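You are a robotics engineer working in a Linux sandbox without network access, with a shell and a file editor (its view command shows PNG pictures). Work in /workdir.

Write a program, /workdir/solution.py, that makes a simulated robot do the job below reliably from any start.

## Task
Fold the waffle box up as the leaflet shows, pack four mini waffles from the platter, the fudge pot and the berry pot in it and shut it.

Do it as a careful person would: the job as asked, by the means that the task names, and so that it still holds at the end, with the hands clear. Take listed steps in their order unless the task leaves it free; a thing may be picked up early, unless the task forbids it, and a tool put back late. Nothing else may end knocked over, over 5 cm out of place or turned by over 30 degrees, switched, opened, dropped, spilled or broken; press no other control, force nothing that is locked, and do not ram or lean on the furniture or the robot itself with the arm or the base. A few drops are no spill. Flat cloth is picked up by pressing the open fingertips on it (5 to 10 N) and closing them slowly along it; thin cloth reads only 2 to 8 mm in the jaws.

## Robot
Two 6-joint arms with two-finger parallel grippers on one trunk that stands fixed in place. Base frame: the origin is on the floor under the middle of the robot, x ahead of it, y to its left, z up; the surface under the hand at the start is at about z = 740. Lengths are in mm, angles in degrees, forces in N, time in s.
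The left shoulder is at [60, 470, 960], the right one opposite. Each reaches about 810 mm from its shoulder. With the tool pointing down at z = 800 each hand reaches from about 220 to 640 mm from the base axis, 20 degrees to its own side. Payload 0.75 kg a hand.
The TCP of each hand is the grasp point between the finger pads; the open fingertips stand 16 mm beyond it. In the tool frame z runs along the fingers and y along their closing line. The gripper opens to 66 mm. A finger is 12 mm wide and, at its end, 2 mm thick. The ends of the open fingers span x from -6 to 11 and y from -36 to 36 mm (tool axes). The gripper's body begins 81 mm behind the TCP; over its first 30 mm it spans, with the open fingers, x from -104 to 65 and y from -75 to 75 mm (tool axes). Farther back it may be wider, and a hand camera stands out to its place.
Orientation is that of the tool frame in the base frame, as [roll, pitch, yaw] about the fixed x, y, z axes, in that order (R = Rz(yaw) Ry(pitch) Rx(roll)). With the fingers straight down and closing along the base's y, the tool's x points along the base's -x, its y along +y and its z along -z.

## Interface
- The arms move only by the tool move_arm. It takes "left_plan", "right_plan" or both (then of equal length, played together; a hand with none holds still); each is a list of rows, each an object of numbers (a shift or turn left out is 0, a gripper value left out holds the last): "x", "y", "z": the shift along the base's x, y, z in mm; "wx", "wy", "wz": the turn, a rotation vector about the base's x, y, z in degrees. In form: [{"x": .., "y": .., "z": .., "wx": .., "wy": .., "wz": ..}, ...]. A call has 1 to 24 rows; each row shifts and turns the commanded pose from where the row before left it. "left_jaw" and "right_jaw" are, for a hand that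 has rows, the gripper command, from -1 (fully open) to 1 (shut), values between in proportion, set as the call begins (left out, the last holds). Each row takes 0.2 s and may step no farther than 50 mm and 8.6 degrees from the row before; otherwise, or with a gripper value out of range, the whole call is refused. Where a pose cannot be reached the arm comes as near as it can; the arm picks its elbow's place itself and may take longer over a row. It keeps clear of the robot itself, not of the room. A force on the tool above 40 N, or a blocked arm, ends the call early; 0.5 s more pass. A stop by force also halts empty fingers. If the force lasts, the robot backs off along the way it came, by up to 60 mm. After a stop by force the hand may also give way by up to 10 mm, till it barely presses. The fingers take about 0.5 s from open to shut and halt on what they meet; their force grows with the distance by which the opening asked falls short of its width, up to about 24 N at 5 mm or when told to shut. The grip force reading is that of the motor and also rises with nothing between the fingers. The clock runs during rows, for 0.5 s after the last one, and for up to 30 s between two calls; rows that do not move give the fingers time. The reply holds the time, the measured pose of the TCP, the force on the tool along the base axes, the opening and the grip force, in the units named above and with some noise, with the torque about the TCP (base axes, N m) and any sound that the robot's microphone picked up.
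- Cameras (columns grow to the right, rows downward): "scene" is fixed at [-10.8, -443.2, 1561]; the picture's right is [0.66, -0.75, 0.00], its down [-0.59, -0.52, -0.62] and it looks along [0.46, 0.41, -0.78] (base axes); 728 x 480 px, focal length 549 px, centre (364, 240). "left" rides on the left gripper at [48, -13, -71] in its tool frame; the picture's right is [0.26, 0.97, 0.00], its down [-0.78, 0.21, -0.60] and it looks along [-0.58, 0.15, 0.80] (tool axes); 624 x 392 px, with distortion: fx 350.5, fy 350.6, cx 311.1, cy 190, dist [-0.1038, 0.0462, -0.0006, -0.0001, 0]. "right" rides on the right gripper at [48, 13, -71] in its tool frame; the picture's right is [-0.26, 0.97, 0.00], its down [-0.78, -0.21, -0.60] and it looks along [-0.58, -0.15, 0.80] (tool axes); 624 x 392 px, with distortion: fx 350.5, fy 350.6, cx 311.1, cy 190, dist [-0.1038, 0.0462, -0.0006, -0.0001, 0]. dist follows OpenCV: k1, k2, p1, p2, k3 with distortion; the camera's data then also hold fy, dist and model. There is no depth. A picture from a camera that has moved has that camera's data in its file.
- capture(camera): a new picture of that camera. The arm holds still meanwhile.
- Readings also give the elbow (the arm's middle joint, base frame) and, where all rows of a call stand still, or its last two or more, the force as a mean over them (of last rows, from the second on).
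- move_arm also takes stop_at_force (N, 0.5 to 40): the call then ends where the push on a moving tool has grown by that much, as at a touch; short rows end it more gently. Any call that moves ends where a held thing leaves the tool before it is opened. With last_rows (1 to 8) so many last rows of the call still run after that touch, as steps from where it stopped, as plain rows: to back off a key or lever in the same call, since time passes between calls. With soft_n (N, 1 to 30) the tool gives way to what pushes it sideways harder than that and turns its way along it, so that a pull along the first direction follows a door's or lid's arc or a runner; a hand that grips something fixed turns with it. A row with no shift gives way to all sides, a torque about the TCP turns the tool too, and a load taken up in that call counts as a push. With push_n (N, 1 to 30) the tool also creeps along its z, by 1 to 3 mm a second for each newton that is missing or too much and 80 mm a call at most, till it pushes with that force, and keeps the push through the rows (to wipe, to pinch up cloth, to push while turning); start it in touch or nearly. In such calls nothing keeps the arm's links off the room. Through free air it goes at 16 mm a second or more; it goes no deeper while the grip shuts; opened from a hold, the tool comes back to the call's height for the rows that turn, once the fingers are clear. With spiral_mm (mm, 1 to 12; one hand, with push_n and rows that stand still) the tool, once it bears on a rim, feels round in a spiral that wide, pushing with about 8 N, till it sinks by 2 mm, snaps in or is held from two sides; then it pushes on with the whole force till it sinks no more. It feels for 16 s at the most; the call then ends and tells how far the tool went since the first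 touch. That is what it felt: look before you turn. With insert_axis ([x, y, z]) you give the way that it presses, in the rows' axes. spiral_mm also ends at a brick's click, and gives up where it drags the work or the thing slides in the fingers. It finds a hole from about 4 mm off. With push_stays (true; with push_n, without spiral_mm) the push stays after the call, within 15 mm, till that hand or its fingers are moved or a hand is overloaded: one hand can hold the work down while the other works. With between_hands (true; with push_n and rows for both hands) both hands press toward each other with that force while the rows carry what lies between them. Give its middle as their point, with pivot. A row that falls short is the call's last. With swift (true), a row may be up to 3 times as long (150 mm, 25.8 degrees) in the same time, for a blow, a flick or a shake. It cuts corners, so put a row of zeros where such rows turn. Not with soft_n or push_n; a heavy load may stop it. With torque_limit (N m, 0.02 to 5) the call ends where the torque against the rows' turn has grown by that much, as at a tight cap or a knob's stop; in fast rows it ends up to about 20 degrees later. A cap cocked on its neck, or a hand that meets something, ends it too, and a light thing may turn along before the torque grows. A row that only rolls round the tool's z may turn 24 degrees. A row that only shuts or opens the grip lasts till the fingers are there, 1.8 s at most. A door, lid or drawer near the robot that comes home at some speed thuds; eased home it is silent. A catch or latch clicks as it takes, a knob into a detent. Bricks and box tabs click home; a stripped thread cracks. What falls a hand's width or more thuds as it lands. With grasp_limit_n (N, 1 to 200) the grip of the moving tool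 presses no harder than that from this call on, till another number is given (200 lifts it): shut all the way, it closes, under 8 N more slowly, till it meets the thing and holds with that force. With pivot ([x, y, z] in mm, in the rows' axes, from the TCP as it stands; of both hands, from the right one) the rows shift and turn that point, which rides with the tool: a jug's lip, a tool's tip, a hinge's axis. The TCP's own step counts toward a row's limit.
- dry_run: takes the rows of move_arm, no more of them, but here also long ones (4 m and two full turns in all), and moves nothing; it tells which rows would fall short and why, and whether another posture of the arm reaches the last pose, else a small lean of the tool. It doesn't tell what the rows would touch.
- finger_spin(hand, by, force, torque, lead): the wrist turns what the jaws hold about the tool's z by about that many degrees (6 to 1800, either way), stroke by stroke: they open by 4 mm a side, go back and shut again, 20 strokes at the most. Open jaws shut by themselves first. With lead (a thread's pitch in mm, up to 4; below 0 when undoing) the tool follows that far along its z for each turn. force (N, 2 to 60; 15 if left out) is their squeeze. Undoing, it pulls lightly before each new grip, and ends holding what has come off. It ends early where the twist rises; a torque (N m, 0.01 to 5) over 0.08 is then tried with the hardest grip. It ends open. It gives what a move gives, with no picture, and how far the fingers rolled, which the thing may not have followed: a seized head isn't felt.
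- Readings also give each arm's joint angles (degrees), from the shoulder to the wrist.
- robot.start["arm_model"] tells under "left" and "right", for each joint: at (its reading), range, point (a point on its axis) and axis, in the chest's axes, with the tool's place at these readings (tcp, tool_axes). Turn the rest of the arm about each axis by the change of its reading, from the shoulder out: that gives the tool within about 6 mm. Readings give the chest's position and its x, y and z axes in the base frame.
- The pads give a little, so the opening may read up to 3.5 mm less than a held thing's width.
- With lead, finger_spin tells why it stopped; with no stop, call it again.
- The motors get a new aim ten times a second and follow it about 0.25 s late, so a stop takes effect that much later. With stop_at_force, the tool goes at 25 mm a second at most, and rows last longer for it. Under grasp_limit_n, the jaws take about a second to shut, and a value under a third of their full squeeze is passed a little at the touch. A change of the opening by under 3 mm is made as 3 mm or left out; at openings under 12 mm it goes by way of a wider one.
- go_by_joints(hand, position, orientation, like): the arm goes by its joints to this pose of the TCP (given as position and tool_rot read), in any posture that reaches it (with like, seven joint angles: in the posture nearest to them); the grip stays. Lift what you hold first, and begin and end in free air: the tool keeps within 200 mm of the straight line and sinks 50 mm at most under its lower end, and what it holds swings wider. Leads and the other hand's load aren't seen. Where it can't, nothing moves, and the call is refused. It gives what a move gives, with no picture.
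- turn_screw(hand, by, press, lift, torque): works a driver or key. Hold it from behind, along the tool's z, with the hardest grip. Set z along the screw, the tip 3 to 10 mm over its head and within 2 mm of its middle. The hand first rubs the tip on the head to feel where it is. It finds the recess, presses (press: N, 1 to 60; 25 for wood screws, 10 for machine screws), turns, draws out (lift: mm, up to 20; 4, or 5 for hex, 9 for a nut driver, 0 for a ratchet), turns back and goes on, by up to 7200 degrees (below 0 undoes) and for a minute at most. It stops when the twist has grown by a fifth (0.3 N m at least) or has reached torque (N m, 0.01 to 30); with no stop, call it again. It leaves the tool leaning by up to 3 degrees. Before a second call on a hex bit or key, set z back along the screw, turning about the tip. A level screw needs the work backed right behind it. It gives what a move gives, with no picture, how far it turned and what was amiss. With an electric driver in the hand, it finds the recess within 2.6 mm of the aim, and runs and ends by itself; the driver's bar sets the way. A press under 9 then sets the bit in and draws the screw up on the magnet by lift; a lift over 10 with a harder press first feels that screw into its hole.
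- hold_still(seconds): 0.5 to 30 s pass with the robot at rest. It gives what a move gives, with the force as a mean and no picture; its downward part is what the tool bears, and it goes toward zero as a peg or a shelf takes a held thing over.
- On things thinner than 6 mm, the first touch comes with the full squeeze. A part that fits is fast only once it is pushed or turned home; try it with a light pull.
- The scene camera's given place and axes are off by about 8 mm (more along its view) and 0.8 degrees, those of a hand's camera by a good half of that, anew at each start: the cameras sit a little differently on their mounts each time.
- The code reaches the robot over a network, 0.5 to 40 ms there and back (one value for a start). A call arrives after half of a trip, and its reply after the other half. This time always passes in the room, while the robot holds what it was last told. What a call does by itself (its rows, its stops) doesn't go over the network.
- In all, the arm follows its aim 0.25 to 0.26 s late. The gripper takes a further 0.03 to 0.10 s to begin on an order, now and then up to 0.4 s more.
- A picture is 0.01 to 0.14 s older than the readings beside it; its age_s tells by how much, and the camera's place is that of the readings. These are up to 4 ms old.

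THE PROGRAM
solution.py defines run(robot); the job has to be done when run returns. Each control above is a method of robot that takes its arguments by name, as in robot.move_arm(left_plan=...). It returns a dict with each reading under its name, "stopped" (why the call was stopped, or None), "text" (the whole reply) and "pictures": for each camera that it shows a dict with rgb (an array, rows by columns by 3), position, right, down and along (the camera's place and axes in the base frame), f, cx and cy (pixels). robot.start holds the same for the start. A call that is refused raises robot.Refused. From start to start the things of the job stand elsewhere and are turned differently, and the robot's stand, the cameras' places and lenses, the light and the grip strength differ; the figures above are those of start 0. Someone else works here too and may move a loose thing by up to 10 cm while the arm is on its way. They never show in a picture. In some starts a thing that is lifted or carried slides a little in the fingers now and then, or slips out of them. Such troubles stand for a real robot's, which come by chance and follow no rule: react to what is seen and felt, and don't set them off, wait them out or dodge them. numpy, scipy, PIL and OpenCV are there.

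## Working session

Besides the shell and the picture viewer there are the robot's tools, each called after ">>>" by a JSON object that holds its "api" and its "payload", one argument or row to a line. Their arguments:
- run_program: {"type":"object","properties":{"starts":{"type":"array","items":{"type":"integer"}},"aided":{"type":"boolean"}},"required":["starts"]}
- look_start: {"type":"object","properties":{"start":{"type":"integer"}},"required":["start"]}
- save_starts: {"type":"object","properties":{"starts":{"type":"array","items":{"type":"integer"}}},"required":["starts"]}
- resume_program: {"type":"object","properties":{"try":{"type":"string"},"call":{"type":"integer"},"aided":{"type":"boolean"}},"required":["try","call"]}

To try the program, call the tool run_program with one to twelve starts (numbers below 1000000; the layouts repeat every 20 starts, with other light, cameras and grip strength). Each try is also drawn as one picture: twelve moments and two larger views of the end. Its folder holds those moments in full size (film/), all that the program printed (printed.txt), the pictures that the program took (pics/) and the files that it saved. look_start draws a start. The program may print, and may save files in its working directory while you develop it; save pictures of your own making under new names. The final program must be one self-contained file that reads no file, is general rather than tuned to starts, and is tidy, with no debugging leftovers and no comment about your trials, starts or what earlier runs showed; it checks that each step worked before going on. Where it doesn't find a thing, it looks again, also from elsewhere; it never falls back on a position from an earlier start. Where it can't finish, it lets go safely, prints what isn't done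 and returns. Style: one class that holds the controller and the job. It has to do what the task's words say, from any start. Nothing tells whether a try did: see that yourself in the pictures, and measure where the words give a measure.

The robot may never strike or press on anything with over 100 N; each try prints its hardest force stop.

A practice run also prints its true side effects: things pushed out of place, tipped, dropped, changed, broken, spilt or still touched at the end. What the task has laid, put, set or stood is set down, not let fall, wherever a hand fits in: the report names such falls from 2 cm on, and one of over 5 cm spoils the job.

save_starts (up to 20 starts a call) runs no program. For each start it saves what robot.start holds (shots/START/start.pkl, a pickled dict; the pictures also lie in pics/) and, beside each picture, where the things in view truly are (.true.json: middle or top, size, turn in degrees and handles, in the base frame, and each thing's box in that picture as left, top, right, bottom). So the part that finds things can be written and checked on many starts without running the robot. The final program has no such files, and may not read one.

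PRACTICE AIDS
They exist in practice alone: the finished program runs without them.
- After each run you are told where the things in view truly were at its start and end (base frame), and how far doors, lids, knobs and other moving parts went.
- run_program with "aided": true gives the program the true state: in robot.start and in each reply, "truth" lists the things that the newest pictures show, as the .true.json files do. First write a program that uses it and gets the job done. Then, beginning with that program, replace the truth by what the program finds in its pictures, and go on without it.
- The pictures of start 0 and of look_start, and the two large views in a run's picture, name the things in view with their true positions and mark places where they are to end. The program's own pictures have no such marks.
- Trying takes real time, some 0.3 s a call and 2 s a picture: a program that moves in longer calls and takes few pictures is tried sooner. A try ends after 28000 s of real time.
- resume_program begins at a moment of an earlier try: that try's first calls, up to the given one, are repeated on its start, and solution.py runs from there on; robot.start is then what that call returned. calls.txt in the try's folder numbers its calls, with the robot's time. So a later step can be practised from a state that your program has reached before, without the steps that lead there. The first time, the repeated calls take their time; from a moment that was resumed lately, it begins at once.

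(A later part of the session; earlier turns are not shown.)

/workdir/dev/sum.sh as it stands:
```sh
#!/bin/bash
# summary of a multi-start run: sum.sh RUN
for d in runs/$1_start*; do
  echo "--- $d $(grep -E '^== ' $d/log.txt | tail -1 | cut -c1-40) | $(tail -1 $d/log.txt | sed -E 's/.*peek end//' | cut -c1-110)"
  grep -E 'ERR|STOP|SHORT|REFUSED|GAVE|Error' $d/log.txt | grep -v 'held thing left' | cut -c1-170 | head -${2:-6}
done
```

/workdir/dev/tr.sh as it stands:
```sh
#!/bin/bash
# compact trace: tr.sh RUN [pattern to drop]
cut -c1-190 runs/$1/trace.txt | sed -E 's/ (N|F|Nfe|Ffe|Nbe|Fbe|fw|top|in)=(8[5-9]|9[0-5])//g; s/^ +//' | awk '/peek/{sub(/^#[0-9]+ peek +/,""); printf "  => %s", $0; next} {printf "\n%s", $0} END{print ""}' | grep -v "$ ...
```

```bash
cd /workdir; for s in 0 12; do echo "=== $s"; awk '/^== 13/{f=1} f' runs/103_start$s/log.txt | grep -E 'pick|held|true|look lr' | sed -E 's/^ +//; s/look .* held/held/' | cut -c1-150 | tail -22; awk '/^== 14/{f=1} f' runs/103_start$s/trace.txt | grep -E 'tuck|press' | tail -9 | cut -c1-140; done
```

```text
=== 0
true m(100 -230 18|8 0) m(30 -327 18|7 0) m(115 -313 18|13 0) m(15 -245 18|12 0) f(185 -216 24|19 0) b(200 -299 24|-1 0)
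#520 pick w(29 -326|5) az 8 h 8.0 True 45.5
#522 t1104 held(1 -1 3|1) g46
true m(53 35 13|-0 0) m(15 -245 18|12 0) m(115 -313 18|13 0) f(185 -216 24|19 0) b(200 -299 24|-1 0) m(100 -230 18|8 0)
#549 pick w(15 -244|11) az 14 h 8.0 False 32.0
true m(53 35 13|-0 0) m(33 -307 14|28 0) m(115 -314 18|14 0) m(99 -232 18|9 0) f(183 -216 24|20 0) b(199 -299 24|-0 0)
#564 pick w(99 -230|9) az 12 h 8.0 True 45.5
#566 t1157 held(1 -2 2|0) g46
true m(53 35 13|-0 0) m(33 -307 14|28 0) m(53 -33 13|1 0) m(115 -314 18|14 0) f(183 -216 24|20 0) b(199 -298 24|-0 0)
#592 pick w(31 -305|21) az 24 h 8.0 True 45.5
#594 t1189 held(3 -4 -2|1) g46
true m(53 35 13|-0 0) m(-50 32 9|-0 0) m(53 -33 13|1 0) m(114 -314 18|14 0) f(183 -216 24|20 0) b(198 -299 24|-0 0)
#618 pick w(113 -314|9) az 12 h 8.0 True 46.3
#620 t1219 held(2 -2 5|1) g46
true m(53 35 13|-0 0) m(-50 32 9|-0 0) m(53 -33 13|1 0) m(-50 -36 13|-0 0) f(183 -215 24|20 0) b(199 -298 24|-0 0)
#647 pick p(180 -215|-3) az 10 h 8.0 True 41.6
#649 t1252 held(2 -2 4|0) g42
true m(53 35 13|-0 0) m(-50 32 9|-0 0) m(53 -33 13|1 0) m(-50 -36 13|-0 0) f(5 -33 19|14 0) b(199 -299 24|-0 0)
#676 pick p(196 -298|-3) az 10 h 8.0 True 42.7
#678 t1285 held(-0 -1 2|1) g43
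true m(53 35 13|-0 0) m(-50 32 9|-0 0) m(53 -33 13|1 0) m(-50 -36 13|-0 0) f(5 -33 19|14 0) b(2 35 19|-7 0)
#734 t1380 look lr (372 -27 4) d(1.6 -1.1 -0.2|0) flap=85/88 in=90/94 bw=88/89 lid=94/89 296:6 
    #717 tuck_flap_in:1561 r -0.2,-49.8,141.3 -0.1,-93.8,128.7 g 45.7 0 F 0,-0,2 lag 0,1,-0
    #718 tuck_flap_in:1562 r -0.4,-41.5,112.3 -0.4,-83.6,94.2 g 45.9 1 F 1,-2,3 lag 0,-3,-2
    #719 tuck_flap_in:1564 r 0.8,-32.6,95.9 0.7,-73.0,73.3 g 46.3 2 F 0,-3,3 lag -1,-1,-2
    #720 tuck_flap_in:1565 r 0.8,-33.1,94.4 0.9,-73.3,71.8 g 46.1 1 F -1,-2,2 lag -1,-1,-1
    #721 tuck_flap_in:1566 r 0.9,-36.7,83.0 0.9,-74.8,57.1 g 46.1 1 F 0,-2,2 lag -1,-0,-1
    #722 tuck_flap_in:1571 r -0.4,-45.7,70.2 -0.1,-91.4,69.9 g 45.7 0 F -3,-3,2 lag 0,-1,-1
    #723 press_lid:1575 r -0.3,-45.8,70.1 -0.0,-91.5,69.9 g 45.7 0 F -4,-3,2 lag 0,-1,-1
    #724 press_lid:1576 r 0.2,-46.8,54.9 0.4,-92.3,54.7 g 45.5 0 F 0,-1,3 lag -0,-0,-1
    #725 press_lid:1577 r -1.7,-49.5,49.3 -1.4,-95.2,49.8 g 45.7 0 F 0,1,2 lag 2,2,4
=== 12
true m(35 -299 18|-6 0) m(-49 -284 18|-12 0) m(-36 -201 18|-7 0) m(49 -215 18|-11 0) f(134 -230 24|-0 0) b(120 -312 24|-20 0)
#505 pick w(-53 -284|-12) az -9 h 8.0 True 46.2
#507 t1091 held(0 -1 2|1) g46
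true m(53 34 13|-0 0) m(-36 -201 18|-7 0) m(49 -215 18|-11 0) f(134 -230 24|-0 0) b(120 -313 24|-20 0) m(35 -299 18|-6 0)
#536 pick w(-38 -200|-11) az -8 h 8.0 True 44.0
#538 t1124 held(1 -1 2|1) g44
true m(53 34 13|-0 0) m(54 -34 13|-0 0) m(49 -215 18|-11 0) f(134 -230 24|-0 0) b(120 -312 24|-20 0) m(35 -299 18|-6 0)
#565 pick w(35 -298|-7) az -4 h 8.0 True 46.7
#567 t1157 held(2 -1 3|0) g46
true m(53 34 13|-0 0) m(54 -34 13|-0 0) m(-49 34 13|-0 0) m(49 -215 18|-11 0) f(134 -230 24|-0 0) b(120 -312 24|-20 0)
#598 pick w(45 -212|-10) az -7 h 8.0 True 45.4
#600 t1192 held(0 -2 2|0) g45
#604 STOP stopped in row 3 (right hand): the held thing left the tool; the commanded pose 
true m(53 34 13|-0 0) m(54 -34 13|-0 0) m(-49 34 13|-0 0) m(-51 -32 11|-2 0) f(134 -230 24|-0 0) b(120 -312 24|-20 0)
#625 pick p(130 -230|-3) az 10 h 8.0 True 42.9
#627 t1224 held(1 -1 2|0) g43
true m(53 34 13|-0 0) m(54 -34 13|-0 0) m(-49 34 13|-0 0) m(-51 -32 11|-2 0) f(1 -34 19|-7 0) b(120 -312 24|-20 0)
#649 pick p(118 -312|-3) az 10 h 8.0 True 42.7
#651 t1254 held(4 -1 3|0) g43
true m(54 34 13|-0 0) m(54 -34 13|-0 0) m(-49 34 13|-0 0) m(-51 -32 11|-2 0) f(1 -34 19|-7 0) b(6 35 19|-27 0)
#705 t1349 look lr (370 -25 4) d(-4.2 4.0 -0.0|0) flap=86/88 bw=88/87 lid=93/89 224:14 
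    #688 tuck_flap_in:1561 r -0.3,-49.6,140.9 -0.6,-93.3,128.0 g 45.6 0 F 1,-0,2 lag 0,0,-0
    #689 tuck_flap_in:1562 r -0.1,-39.9,113.0 0.0,-82.1,94.8 g 45.9 1 F -1,-1,2 lag 0,-4,-3
    #690 tuck_flap_in:1564 r 0.1,-31.3,97.5 0.1,-71.6,74.9 g 46.2 1 F -1,-2,3 lag -0,-3,-4
    #691 tuck_flap_in:1565 r 0.2,-32.8,93.2 0.1,-72.9,70.8 g 45.9 1 F 1,-2,3 lag -0,-1,1
    #692 tuck_flap_in:1566 r 0.0,-35.6,83.4 -0.0,-73.6,57.7 g 45.9 1 F 1,-1,2 lag 0,-2,-1
    #693 tuck_flap_in:1571 r -0.5,-44.4,70.8 -0.4,-90.3,70.7 g 45.9 0 F -4,-3,2 lag 0,-3,-2
    #694 press_lid:1575 r -0.5,-44.4,70.8 -0.3,-90.3,70.7 g 45.9 0 F -3,-3,2 lag 0,-3,-2
    #695 press_lid:1576 r 0.3,-45.2,55.3 0.4,-90.8,55.2 g 45.6 0 F 0,-0,3 lag -0,-2,-1
    #696 press_lid:1577 r -1.1,-46.7,52.0 -0.8,-92.3,52.2 g 45.6 0 F -1,1,5 lag 1,-0,2
```

```bash
cd /workdir && awk '/^== 13/{f=1} f' runs/103_start19/log.txt | cut -c1-170 | head -32
```

```text
== 13 #502 t1091 pack the waffles and the pots
  #506 t1094 look l (369 -27 3) d(-1.5 -0.2 -0.2|0) 268:7 
  #513 t1101 look r (370 -26 3) d(-1.7 0.1 0.6|0) bw=36/37 309:9 
    in box 
      true m(79 -298 18|7 0) m(-7 -305 18|1 0) m(73 -215 18|2 0) m(-13 -221 18|6 0) f(159 -208 24|13 0) b(165 -292 24|-7 0)
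    #515 seek w(81 -297|6) w(-6 -304|1) w(-12 -219|6) w(71 -212|3) p(165 -290|-3) p(157 -207|-3)
    #529 pick w(-12 -219|6) az 9 h 8.0 True 45.6
  #531 t1123 look  (370 -26 3) d(-1.6 -0.2 0.6|0) 237:5  held(0 -1 1|0) g46
    put [52. 36.]
  #541 t1133 look r (370 -26 3) d(-1.7 0.1 0.6|0) 311:7 
    in box w(51 37|1)
      true m(52 36 13|0 0) m(-7 -305 18|1 0) m(73 -215 18|2 0) f(159 -208 24|13 0) b(165 -292 24|-7 0) m(80 -298 18|7 0)
    #543 seek w(80 -297|7) w(-6 -303|2) w(70 -211|1) p(157 -206|-3) p(164 -290|-3)
    #556 pick w(-6 -303|2) az 5 h 8.0 True 42.5
  #558 t1154 look  (374 58 8) d(-2.2 -0.4 0.1|0) 75:124 210:4  held(-1 -1 -5|0) g42
  #560 t1157 look  (370 140 11) d(-2.0 -0.9 0.1|0) 60:98 162:3  held(-2 -1 -6|0) g42
ERR pack:1519 put_down:1766 put_down:1495 move:877 follow:868 joints_for:121 a pose is beyond the right arm's reach
  #577 t1178 look  (370 150 12) d(-1.7 -1.1 -0.2|0) 157:17 
ERR pack:1508 leave_tray_at:1105 bring_tray:1091 hold_tray:1082 approach:1003 swing:885 joints_at:881 joints_for:121 a pose is beyond the right arm's reach
  #588 t1191 look  (370 150 12) d(-1.7 -0.9 -0.2|0) 159:17 
ERR pack:1508 leave_tray_at:1105 bring_tray:1091 hold_tray:1082 approach:1003 swing:885 joints_at:881 joints_for:121 a pose is beyond the right arm's reach
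  #599 t1204 look  (370 150 12) d(-1.7 -1.0 -0.2|0) 160:17 
ERR pack:1508 leave_tray_at:1105 bring_tray:1091 hold_tray:1082 approach:1003 swing:885 joints_at:881 joints_for:121 a pose is beyond the right arm's reach
GAVE UP
  #610 peek end ([372.0, 151.0], 12.0, 0) Nbe=87 Fbe=88 Nw=90 Fw=90 flap=61 bw=35
```

```bash
cd /workdir && ls && ls src dev runs | head -150
```

```text
dev
marks
pics
runs
shots
solution.py
src
start0
dev:
__pycache__
boxmodel.py
build.py
cam.py
ctl.py
exp.py
fit.py
g0.py
g1.py
g2.py
g3.py
hooks.py
lib.py
mont.py
off.py
p1.py
p2.py
p3.py
p4.py
p5.py
p6.py
p7.py
plot.py
rc.py
reach.py
seq_front.py
sum.sh
t1.py
t10.py
t11.py
t12.py
t13.py
t14.py
t2.py
t3.py
t4.py
t5.py
t6.py
t7.py
t8.py
t9.py
tr.sh
trial.py
u1.py
u10.py
u11.py
u2.py
u3.py
u4.py
u5.py
u6.py
u7.py
u8.py
u9.py
v1.py
v2.py
w1.py
w2.py
w3.py

runs:
002_start3
003_start3
004_start3
005_start3
006_start0
006_start3
007_start0
007_start3
008_start3
008_start6
009_start3
010_start3
011_start3
012_start3
013_start3
014_start3
015_start3
016_start3
017_start3
018_start3
019_start3
020_start3
021_start3
022_start3
023_start3
024_start3
025_start3
026_start3
027_start3
028_start3
029_start3
030_start3
031_start3
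032_start3
033_start3
034_start3
035_start3
036_start3
037_start3
038_start3
039_start3
040_start3
041_start3
042_start3
043_start3
044_start3
045_start3
046_start3
047_start3
048_start3
049_start3
050_start3
051_start3
052_start3
053_start3
054_start3
055_start3
056_start3
057_start3
058_start3
059_start3
060_start3
061_start3
062_start3
063_start3
064_start3
065_start3
066_start3
067_start3
068_start3
069_start3
070_start3
071_start3
072_start3
073_start3
074_start3
075_start3
076_start3
077_start3
078_start3
079_start3
080_start3
081_start3
082_start3
084_start3
085_start3
086_start3
087_start3
```

```bash
cd /workdir && cat src/a_base.py src/b_box.py
```

```text
"""Fold the waffle box, pack four waffles and two pots in it, and shut it.

Lengths are in mm, angles in degrees, forces in N. Places are given in the box's frame unless
said otherwise: its origin lies on the table under the middle of the box's floor, y runs toward
the lid and x away from the robot. A pose is (place, axes, tip): the point `tip` of the tool is
at `place` and the tool's axes are the columns of `axes`.
"""
import re
from contextlib import suppress
from functools import partial
from types import SimpleNamespace

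import cv2
import numpy as np
from scipy.spatial.transform import Rotation

LEFT, RIGHT, SCENE = "left", "right", "scene"
HANDS = (LEFT, RIGHT)
TABLE = 740.0        # height of the table top
TABLE_EDGE = 290.0   # from this x on there is table under the work
TRIES = 4            # for each step of the job
X, Y, Z = np.eye(3)


# ------------------------------------------------------------------------------ geometry

def vec(*values):
    return np.array(values, float)


def unit(v):
    return v / np.linalg.norm(v, axis=-1, keepdims=True)


def cos(angle):
    return np.cos(np.radians(angle))


def sin(angle):
    return np.sin(np.radians(angle))


def atan(rise, run):
    return np.degrees(np.arctan2(rise, run))


def wrap(angle, period=360):
    return (angle + period / 2) % period - period / 2


def turn(rotation_vector):
    return cv2.Rodrigues(np.radians(rotation_vector))[0]


def turn_between(start, end):
    return Rotation.from_matrix(end @ start.T).as_rotvec(degrees=True)


def steps(start, end, count):
    """Evenly spaced values after `start`, up to `end`."""
    return np.linspace(start, end, count + 1)[1:]


def tool_axes(along, closing):
    return np.column_stack([np.cross(closing, along), closing, along])


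def leaning(azimuth, tilt, roll=0):
    """Axes of a tool that points down and, by `tilt`, toward `azimuth`."""
    return turn(azimuth * Z) @ turn(-tilt * Y) @ tool_axes(-Z, Y) @ turn(roll * Z)


def twist(axis, point):
    """Motion per degree about a line, as (turn, shift of the origin)."""
    return np.radians(np.r_[axis, np.cross(point, axis)])


# ----------------------------------------------------------------------------- arm model

JOINT_LOW = vec(-175, -104, 2, -175, -105, -175)
JOINT_HIGH = vec(175, 70, 178, 175, 126, 175)
UPPER_ARM, FOREARM, HAND_LENGTH = vec(60, 0, 300), 300.0, 199.7
SAG = vec(0, 0.132, 0.156, 1.1, 0.66, 2.0)        # lag per N m of the arm's own weight
GIVE = vec(0.6, 0.22, 0.2, 1.1, 0.5, 2.5)         # lag per N m of a push at the fingers
PLAY = vec(0.16, 0.19, 0.21, 0.17, 0.2, 0.15)     # dead band of the friction
PLAY_PER_LOAD = vec(0, 0.072, 0.031, 0, 0.1, 0)
FINGER = [((-3.5, 10), (-1.5, 3), 17.5), ((-28, 26), (0, 33), -40)]  # x, y spans at two z
LEVER = np.radians([600, 600, 450, 100, 200, 20])  # fingertip travel per degree


def footing(hand, error):
    """The shoulder's place and the axes that the arm stands on, given its shift and tilt."""
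    root = vec(60, 470 if hand == LEFT else -470, 960) + error[:3]
    return root, turn(vec(*error[3:5], 0))


def linkage(hand, joints, error=np.zeros(5)):
    """Joint axes, a point on each, and the tool's place and axes, in the base frame."""
    mirror = -1 if hand == LEFT else 1
    root, stand = footing(hand, error)
    base = stand @ turn(mirror * joints[0] * Z)
    fore = base @ turn((joints[1] + joints[2]) * Y)
    rolled = fore @ turn(mirror * joints[3] * Z)
    tool = rolled @ turn(joints[4] * Y) @ turn(mirror * joints[5] * Z)
    elbow = root + base @ turn(joints[1] * Y) @ UPPER_ARM
    wrist = elbow + FOREARM * fore[:, 2]
    return SimpleNamespace(
        axes=np.array([mirror * base[:, 2], base[:, 1], base[:, 1], mirror * fore[:, 2],
                       rolled[:, 1], mirror * tool[:, 2]]),
        points=np.array([root, root, elbow, wrist, wrist, wrist]),
        tcp=wrist + HAND_LENGTH * tool[:, 2], tool=tool)


def joints_for(hand, tcp, tool, near=None, error=np.zeros(5)):
    """Joint angles for a pose of the TCP, in the posture nearest to `near`."""
    mirror = -1 if hand == LEFT else 1
    root, stand = footing(hand, error)
    wrist, tool = stand.T @ (tcp - HAND_LENGTH * tool[:, 2] - root), stand.T @ tool
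    span, upper = np.linalg.norm(wrist), np.linalg.norm(UPPER_ARM)
    if span > upper + FOREARM - 0.5:
        raise RuntimeError(f"a pose is beyond the {hand} arm's reach")
    azimuth, slope = atan(wrist[1], wrist[0]), atan(np.hypot(*wrist[:2]), wrist[2])
    back, on = (np.degrees(np.arccos((a * a + span * span - b * b) / (2 * a * span)))
                for a, b in ((upper, FOREARM), (FOREARM, upper)))
    lift = slope - back - atan(UPPER_ARM[0], UPPER_ARM[2])
    rest = (turn(azimuth * Z) @ turn((slope + on) * Y)).T @ tool
    postures = [vec(mirror * azimuth, lift, slope + on - lift,
                    mirror * atan(k * rest[1, 2], k * rest[0, 2]),
                    k * np.degrees(np.arccos(np.clip(rest[2, 2], -1, 1))),
                    mirror * atan(k * rest[2, 1], -k * rest[2, 0])) for k in (1, -1)]
    if near is None:
        return postures[0]
    return min((near + wrap(p - near) for p in postures), key=lambda p: np.abs(p - near).sum())


def joint_margin(joints):
    return min((joints - JOINT_LOW).min(), (JOINT_HIGH - joints).min())


def weight_torques(hand, joints):
    arm = linkage(hand, joints)
    upper, fore = np.diff(arm.points[1:4], axis=0)
    held = 0.82 * arm.tool @ vec(-12, 0, 80)
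    moments = [0 * Z, 2.1 * upper + 1.28 * fore + held, 1.28 * fore + held, held, held, held]
    return (arm.axes * np.cross(moments, -9.81e-3 * Z)).sum(1)


def push_torques(hand, joints, force, tip):
    arm = linkage(hand, joints)
    return (arm.axes * np.cross(arm.tcp + arm.tool @ tip - arm.points, force)).sum(1) / 1000


# ------------------------------------------------------------------------- the box's card

HALF_CARD = 1.5
SIDE_HINGE, EAR_HINGE, END_HINGE, WING_HINGE = 91.7, 93.2, 96.7, 87.3
WALL, WALL_TOP, INNER_WALL, LID = 51.0, 6.8, 48.2, 183.2
SIDES = {-1: "near", 1: "far"}
ENDS = {-1: "front", 1: "back"}


def card_panels():
    """Each panel's parent, hinge point, hinge axis and convex outlines on the flat blank."""
    def strip(y0, half0, y1, half1, middle=0):
        return [(middle - half0, y0), (middle + half0, y0),
                (middle + half1, y1), (middle - half1, y1)]

    side = [(91.7, -93.2), (142.5, -93.2), (142.5, 93.2), (91.7, 93.2)]
    ear = [(95.4, 93.2), (140.6, 93.2), (140.6, 132.5), (130.3, 152.4), (95.4, 152.4)]
    wing = [(87.3, 154), (97.7, 157.8), (107.7, 165), (116.3, 175.4), (130, 201.7),
            (130, 307.2), (87.3, 323.7)]
    tabs = [strip(-202.6, 18, -205.6, 16, middle) for middle in (-50, 50)]
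    panels = {
        "floor": (None, -END_HINGE * Y, X, [strip(-96.7, 91.7, 96.7, 91.7)]),
        "front wall": ("floor", -END_HINGE * Y, -X, [strip(-96.7, 93, -147.6, 93)]),
        "wall top": ("front wall", -147.6 * Y, -X, [strip(-147.6, 89, -154.4, 89)]),
        "inner wall": ("wall top", -154.4 * Y, -X, [strip(-154.4, 88.8, -202.6, 86)] + tabs),
        "back wall": ("floor", END_HINGE * Y, X, [strip(96.7, 91.5, 147.8, 91.5)]),
        "lid": ("back wall", 147.8 * Y, X, [strip(147.8, 87.3, 331, 87.3)]),
        "flap": ("lid", 331 * Y, X, [strip(331, 82.3, 374, 70.4)])}
    for sx, which in SIDES.items():
        panels[f"{which} side"] = ("floor", sx * SIDE_HINGE * X, -sx * Y, [side * vec(sx, 1)])
        panels[f"{which} wing"] = ("lid", sx * WING_HINGE * X, -sx * Y, [wing * vec(sx, 1)])
        for sy, end in ENDS.items():
            panels[f"{which} {end} ear"] = (f"{which} side", sy * EAR_HINGE * Y, sy * X,
                                            [ear * vec(sx, sy)])
    return panels


def card_model():
    """The panels as convex plates (bounding planes) with points along their rims."""
    panels = card_panels()
    names = list(panels)
    carried = np.eye(len(names), dtype=bool)
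    planes, plate_panel, rim = [], [], []
    for index, (parent, _, _, outlines) in enumerate(panels.values()):
        if parent:
            carried[index] |= carried[names.index(parent)]
        for outline in outlines:
            corners = np.c_[outline, np.zeros(len(outline))]
            faces = [(*Z, HALF_CARD), (*-Z, HALF_CARD)]
            for a, b in zip(corners, np.roll(corners, -1, 0)):
                out = unit(np.cross(b - a, Z))
                out *= np.sign(out @ (a - corners.mean(0)))
                faces.append((*out, out @ a))
                count = int(np.linalg.norm(b - a) / 5.5)
                rim += [(index, *(a + (b - a) * (k + 0.5) / count), *out) for k in range(count)]
            planes.append(faces + faces[:9 - len(faces)][:1] * (9 - len(faces)))
            plate_panel.append(index)
    rim = np.array(rim)
    return SimpleNamespace(panels=panels, names=names, carried=carried, planes=np.array(planes),
                           plate_panel=plate_panel, rim_panel=rim[:, 0].astype(int),
                           rim=rim[:, 1:4], rim_out=rim[:, 4:])


CARD = card_model()

# The state that the pictures are fitted with: the box's x, y and yaw, its folds, and the errors
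# of the scene camera (shift, turn) and of each arm (its footing's shift and tilt, its six
# joints, its camera's shift and turn).
BOX = slice(0, 3)
FOLDS = slice(3, 3 + len(CARD.names))
FOLD = {name: FOLDS.start + index for index, name in enumerate(CARD.names)}
ERRORS = {SCENE: slice(FOLDS.stop, FOLDS.stop + 6), LEFT: slice(FOLDS.stop + 6, FOLDS.stop + 23),
          RIGHT: slice(FOLDS.stop + 23, FOLDS.stop + 40)}
STATE_SIZE = FOLDS.stop + 40


def posed_card(state):
    """The card in the base frame, with the motion that each entry of the state gives it."""
    origin = vec(state[0], state[1], TABLE + HALF_CARD)
    frames = {None: (turn(state[2] * Z), origin)}
    twists = [np.r_[0 * X, X], np.r_[0 * Y, Y], twist(Z, origin)]
    for name, (parent, point, axis, _) in CARD.panels.items():
        axes, shift = frames[parent]
        folded = axes @ turn(state[FOLD[name]] * axis)
        frames[name] = (folded, shift + (axes - folded) @ point)
        twists.append(twist(axes @ axis, shift + axes @ point))
    axes, shift = (np.array([frames[name][k] for name in CARD.names]) for k in (0, 1))
    normals = np.einsum("pij,pkj->pki", axes[CARD.plate_panel], CARD.planes[..., :3])
    own = axes[CARD.rim_panel]
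    return SimpleNamespace(
        twists=np.array(twists), normals=normals,
        offsets=CARD.planes[..., 3] + np.einsum("pki,pi->pk", normals, shift[CARD.plate_panel]),
        rim=np.einsum("nij,nj->ni", own, CARD.rim) + shift[CARD.rim_panel],
        out=np.einsum("nij,nj->ni", own, CARD.rim_out), up=own[:, :, 2])


def hits_card(card, eye, points):
    """Which of the rays from `eye` through `points` meet the card."""
    room = (card.offsets - card.normals @ eye).T[:, :, None].astype(np.float32)
    speed = (card.normals.transpose(1, 0, 2) @ (points - eye).T + 1e-9).astype(np.float32)
    time = room / speed
    return (np.where(speed < 0, time, 0).max(0) < np.where(speed > 0, time, 1e9).min(0)).any(0)


# ------------------------------------------------------------------------------- pictures

def project(camera, points):
    """Pixels of base-frame points; those out of view land outside the picture."""
    local = (points - camera.eye) @ camera.axes
    flat = local[..., :2] / np.maximum(local[..., 2:], 1e-3)
    radius = (flat ** 2).sum(-1, keepdims=True).clip(0, 2)
    k1, k2, p1, p2, k3 = camera.distortion
    gain = 1 + radius * (k1 + radius * (k2 + radius * k3)) + 2 * flat @ [[p2], [p1]]
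    return (camera.centre + camera.focal * (flat * gain + radius * [p2, p1])).clip(-1e4, 1e4)


def sample(image, pixels):
    """The image's values at a grid of pixels; NaN outside it."""
    return cv2.remap(image, pixels.astype(np.float32), None, cv2.INTER_LINEAR,
                     borderValue=(np.nan,) * 4)


def table_grid(x_range, y_range, step, height=0):
    xs, ys = np.meshgrid(np.arange(*x_range, step), np.arange(*y_range, step), indexing="ij")
    return np.stack([xs, ys, np.full(xs.shape, TABLE + height)], -1).astype(float)


def tones(rgb):
    """Redness, blueness and brightness of each pixel, as logarithms."""
    red, green, blue = np.log(cv2.GaussianBlur(rgb.astype(np.float32), (0, 0), 0.7) + 3).T
    return np.ascontiguousarray(np.stack([red - green, blue - green, (red + green) / 2]).T)


def hide_fingers(picture, gap):
    """Blank out the fingers in a hand camera's picture: they mirror the colours around them."""
    arm = linkage(picture.name, picture.joints)
    for side in (-1, 1):
        corners = [(x, side * (gap / 2 + y), z) for xs, ys, z in FINGER for x in xs for y in ys]
        pixels = project(picture, arm.tcp + corners @ arm.tool.T).astype(np.int32)
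        cv2.fillConvexPoly(picture.tone, cv2.convexHull(pixels), (np.nan,) * 3)


def palette(camera, tone):
    """The green table's tone and how much warmer the card is, or None if too little shows."""
    seen = sample(tone, project(camera, table_grid((300, 700), (-520, 520), 4))).reshape(-1, 3)
    green = seen[(seen[:, 0] < -0.06) & (seen[:, 0] < seen[:, 1]) & (seen[:, 2] > 4.2)]
    if len(green) < 300:
        return None
    table = np.median(green, 0)
    warmth = (seen - table) @ (X - Y)
    card = warmth[(warmth > 0.3) & (warmth < 0.75)]
    return table, np.median(card) if len(card) > 300 else 0.44


def card_and_table(tone):
    """Warmth (0 on the table, 1 on the card), and which tones are card and which table."""
    red, blue, bright = np.moveaxis(tone, -1, 0)
    warmth = red - blue
    return (warmth, (warmth > 0.62) & (warmth < 2.2) & (bright > -1.1),
            (warmth < 0.28) & (red < 0.24) & (bright > -0.75))


def outline_offsets(card, camera, reach):
    """Seek the card's outline against the table within `reach` of where the model has it."""
    view = camera.eye - card.rim
    face = np.where(((view * card.up).sum(1) > 0) != ((view * card.out).sum(1) > 0), 1, -1)
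    up = card.up * face[:, None]
    points = card.rim + HALF_CARD * up
    across = unit(np.cross(view, np.cross(card.up, card.out)))
    across *= np.sign((across * (card.out + up)).sum(1))[:, None]
    pixel = np.linalg.norm(view, axis=1) / camera.focal[0]
    pixels = project(camera, points)
    index = np.flatnonzero((np.abs(pixels - camera.centre) < camera.centre + 10).all(1))
    for distance in (0.5, 4):
        beside = points[index] + distance * pixel[index, None] * across[index]
        index = index[~hits_card(card, camera.eye, beside)]
    if len(index) < 2:
        return None
    points, across, pixel, pixels = points[index], across[index], pixel[index], pixels[index]
    direction = project(camera, points + across * pixel[:, None]) - pixels
    limit = np.clip(reach / pixel, 2, 60)
    margin, half = 3, int(limit.max()) + 4
    offsets = np.arange(-half, half + 1.0)
    lines = sample(camera.tone, pixels[:, None] + offsets[:, None] * direction[:, None])
    warmth, is_card, is_table = card_and_table(lines)
    at = np.arange(margin - 1, len(offsets) - margin)
    inside, outside = at - margin + 1, at + margin
    level = (warmth[:, inside] + warmth[:, outside]) / 2
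    above, below = warmth[:, at] - level, warmth[:, at + 1] - level
    crossing = is_card[:, inside] & is_table[:, outside] & (above >= 0) & (below < 0)
    place = np.where(crossing, offsets[at] + above / np.where(crossing, above - below, 1), 1e3)
    offset = place[np.arange(len(index)), np.abs(place).argmin(1)]
    found = np.abs(offset) <= limit
    ray = points - camera.eye
    over_table = camera.eye[0] + ray[:, 0] * (TABLE - camera.eye[2]) / ray[:, 2] > TABLE_EDGE
    return SimpleNamespace(
        points=points, panel=CARD.rim_panel[index], offset=offset * pixel, found=found,
        noise=np.hypot(0.4 * pixel, 0.4), lever=np.c_[np.cross(points, across), across],
        wrong=~found & (is_table[:, half - margin] | is_card[:, half + margin] & over_table))


def aimed(picture, state):
    """A picture's camera with its errors taken out, and the motion that each error gives it."""
    error = state[ERRORS[picture.name]]
    if picture.name == SCENE:
        carrier, twists, eye, axes = np.eye(3), [], picture.eye, picture.axes
    else:
        read = linkage(picture.name, picture.joints)
        arm = linkage(picture.name, picture.joints + error[5:11], error)
        carrier, twists = arm.tool, [np.r_[0 * axis, axis] for axis in (X, Y, Z)]
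        twists += [twist(axis, arm.points[0]) for axis in (X, Y)]
        twists += map(twist, arm.axes, arm.points)
        eye = arm.tcp + carrier @ read.tool.T @ (picture.eye - read.tcp)
        axes = read.tool.T @ picture.axes
    eye = eye + carrier @ error[-6:-3]
    twists += [np.r_[0 * axis, axis] for axis in carrier.T]
    twists += [twist(axis, eye) for axis in carrier.T]
    return SimpleNamespace(**{**vars(picture), "eye": eye, "twists": np.array(twists),
                              "axes": carrier @ turn(error[-3:]) @ axes})


def fit_outline(pictures, start, expected, spread, reaches, ignored=()):
    """Fit the state to the card's outline; entries with no spread stay as they are."""
    state, free = start.copy(), spread > 0
    trusted = ~CARD.carried[:, [CARD.names.index(name) for name in ignored]].any(1)
    for reach in reaches:
        card, rows, offsets, noise = posed_card(state), [np.zeros((0, STATE_SIZE))], [[]], [[]]
        for picture in pictures:
            camera = aimed(picture, state)
            edge = outline_offsets(card, camera, reach)
            if edge:
                used = edge.found & trusted[edge.panel]
                row = np.zeros((used.sum(), STATE_SIZE))
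                row[:, :FOLDS.stop] = edge.lever[used] @ card.twists.T
                row[:, FOLDS] *= CARD.carried[edge.panel[used]]
                row[:, ERRORS[picture.name]] = -edge.lever[used] @ camera.twists.T
                rows.append(row)
                offsets.append(edge.offset[used])
                noise.append(np.hypot(edge.noise[used], reach / 5))
        rows, offsets, noise = np.vstack(rows)[:, free], np.hstack(offsets), np.hstack(noise)
        stiffness, change = spread[free] ** -2, np.zeros(free.sum())
        for _ in range(4):
            weighted = rows.T * (0.3 / (noise ** 2 + (offsets - rows @ change) ** 2))
            change = np.linalg.solve(weighted @ rows + np.diag(stiffness),
                                     weighted @ offsets + stiffness * (expected - state)[free])
        state[free] += change
    return state


def agreement(pictures, state):
    """How many points of the model's outline the pictures confirm, and how many they deny."""
    card, confirmed, denied = posed_card(state), 0.0, 0.0
    for picture in pictures:
        edge = outline_offsets(card, aimed(picture, state), 3)
        if edge:
            close = np.exp(-(edge.offset / edge.noise) ** 2 / 12)[edge.found]
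            confirmed += close.sum()
            denied += edge.wrong.sum() + 0.5 * (1 - close).sum()
    return confirmed, denied


def search_table(picture, state, yaws):
    """The state with the box shifted and turned to where the picture shows its shape."""
    camera, cell = aimed(picture, state), 5
    table = table_grid((-250, 1150), (-700, 850), cell)
    _, is_card, is_table = card_and_table(sample(camera.tone, project(camera, table)))
    seen = is_card.astype(np.float32) - is_table
    best, best_score = state, -np.inf
    for yaw in yaws:
        trial = state.copy()
        trial[2] = yaw
        around = table_grid(state[0] + vec(-420, 420), state[1] + vec(-420, 420), cell)
        shape = hits_card(posed_card(trial), camera.eye, around.reshape(-1, 3))
        shape = shape.reshape(around.shape[:2]).astype(np.uint8)
        template = 2.0 * shape - cv2.dilate(shape, np.ones((9, 9)))
        scores = cv2.matchTemplate(seen, template.astype(np.float32), cv2.TM_CCORR)
        if scores.max() > best_score:
            corner = np.unravel_index(scores.argmax(), scores.shape)
            trial[:2] += (table[corner] - around[0, 0])[:2]
            best, best_score = trial, scores.max()
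    return best
```

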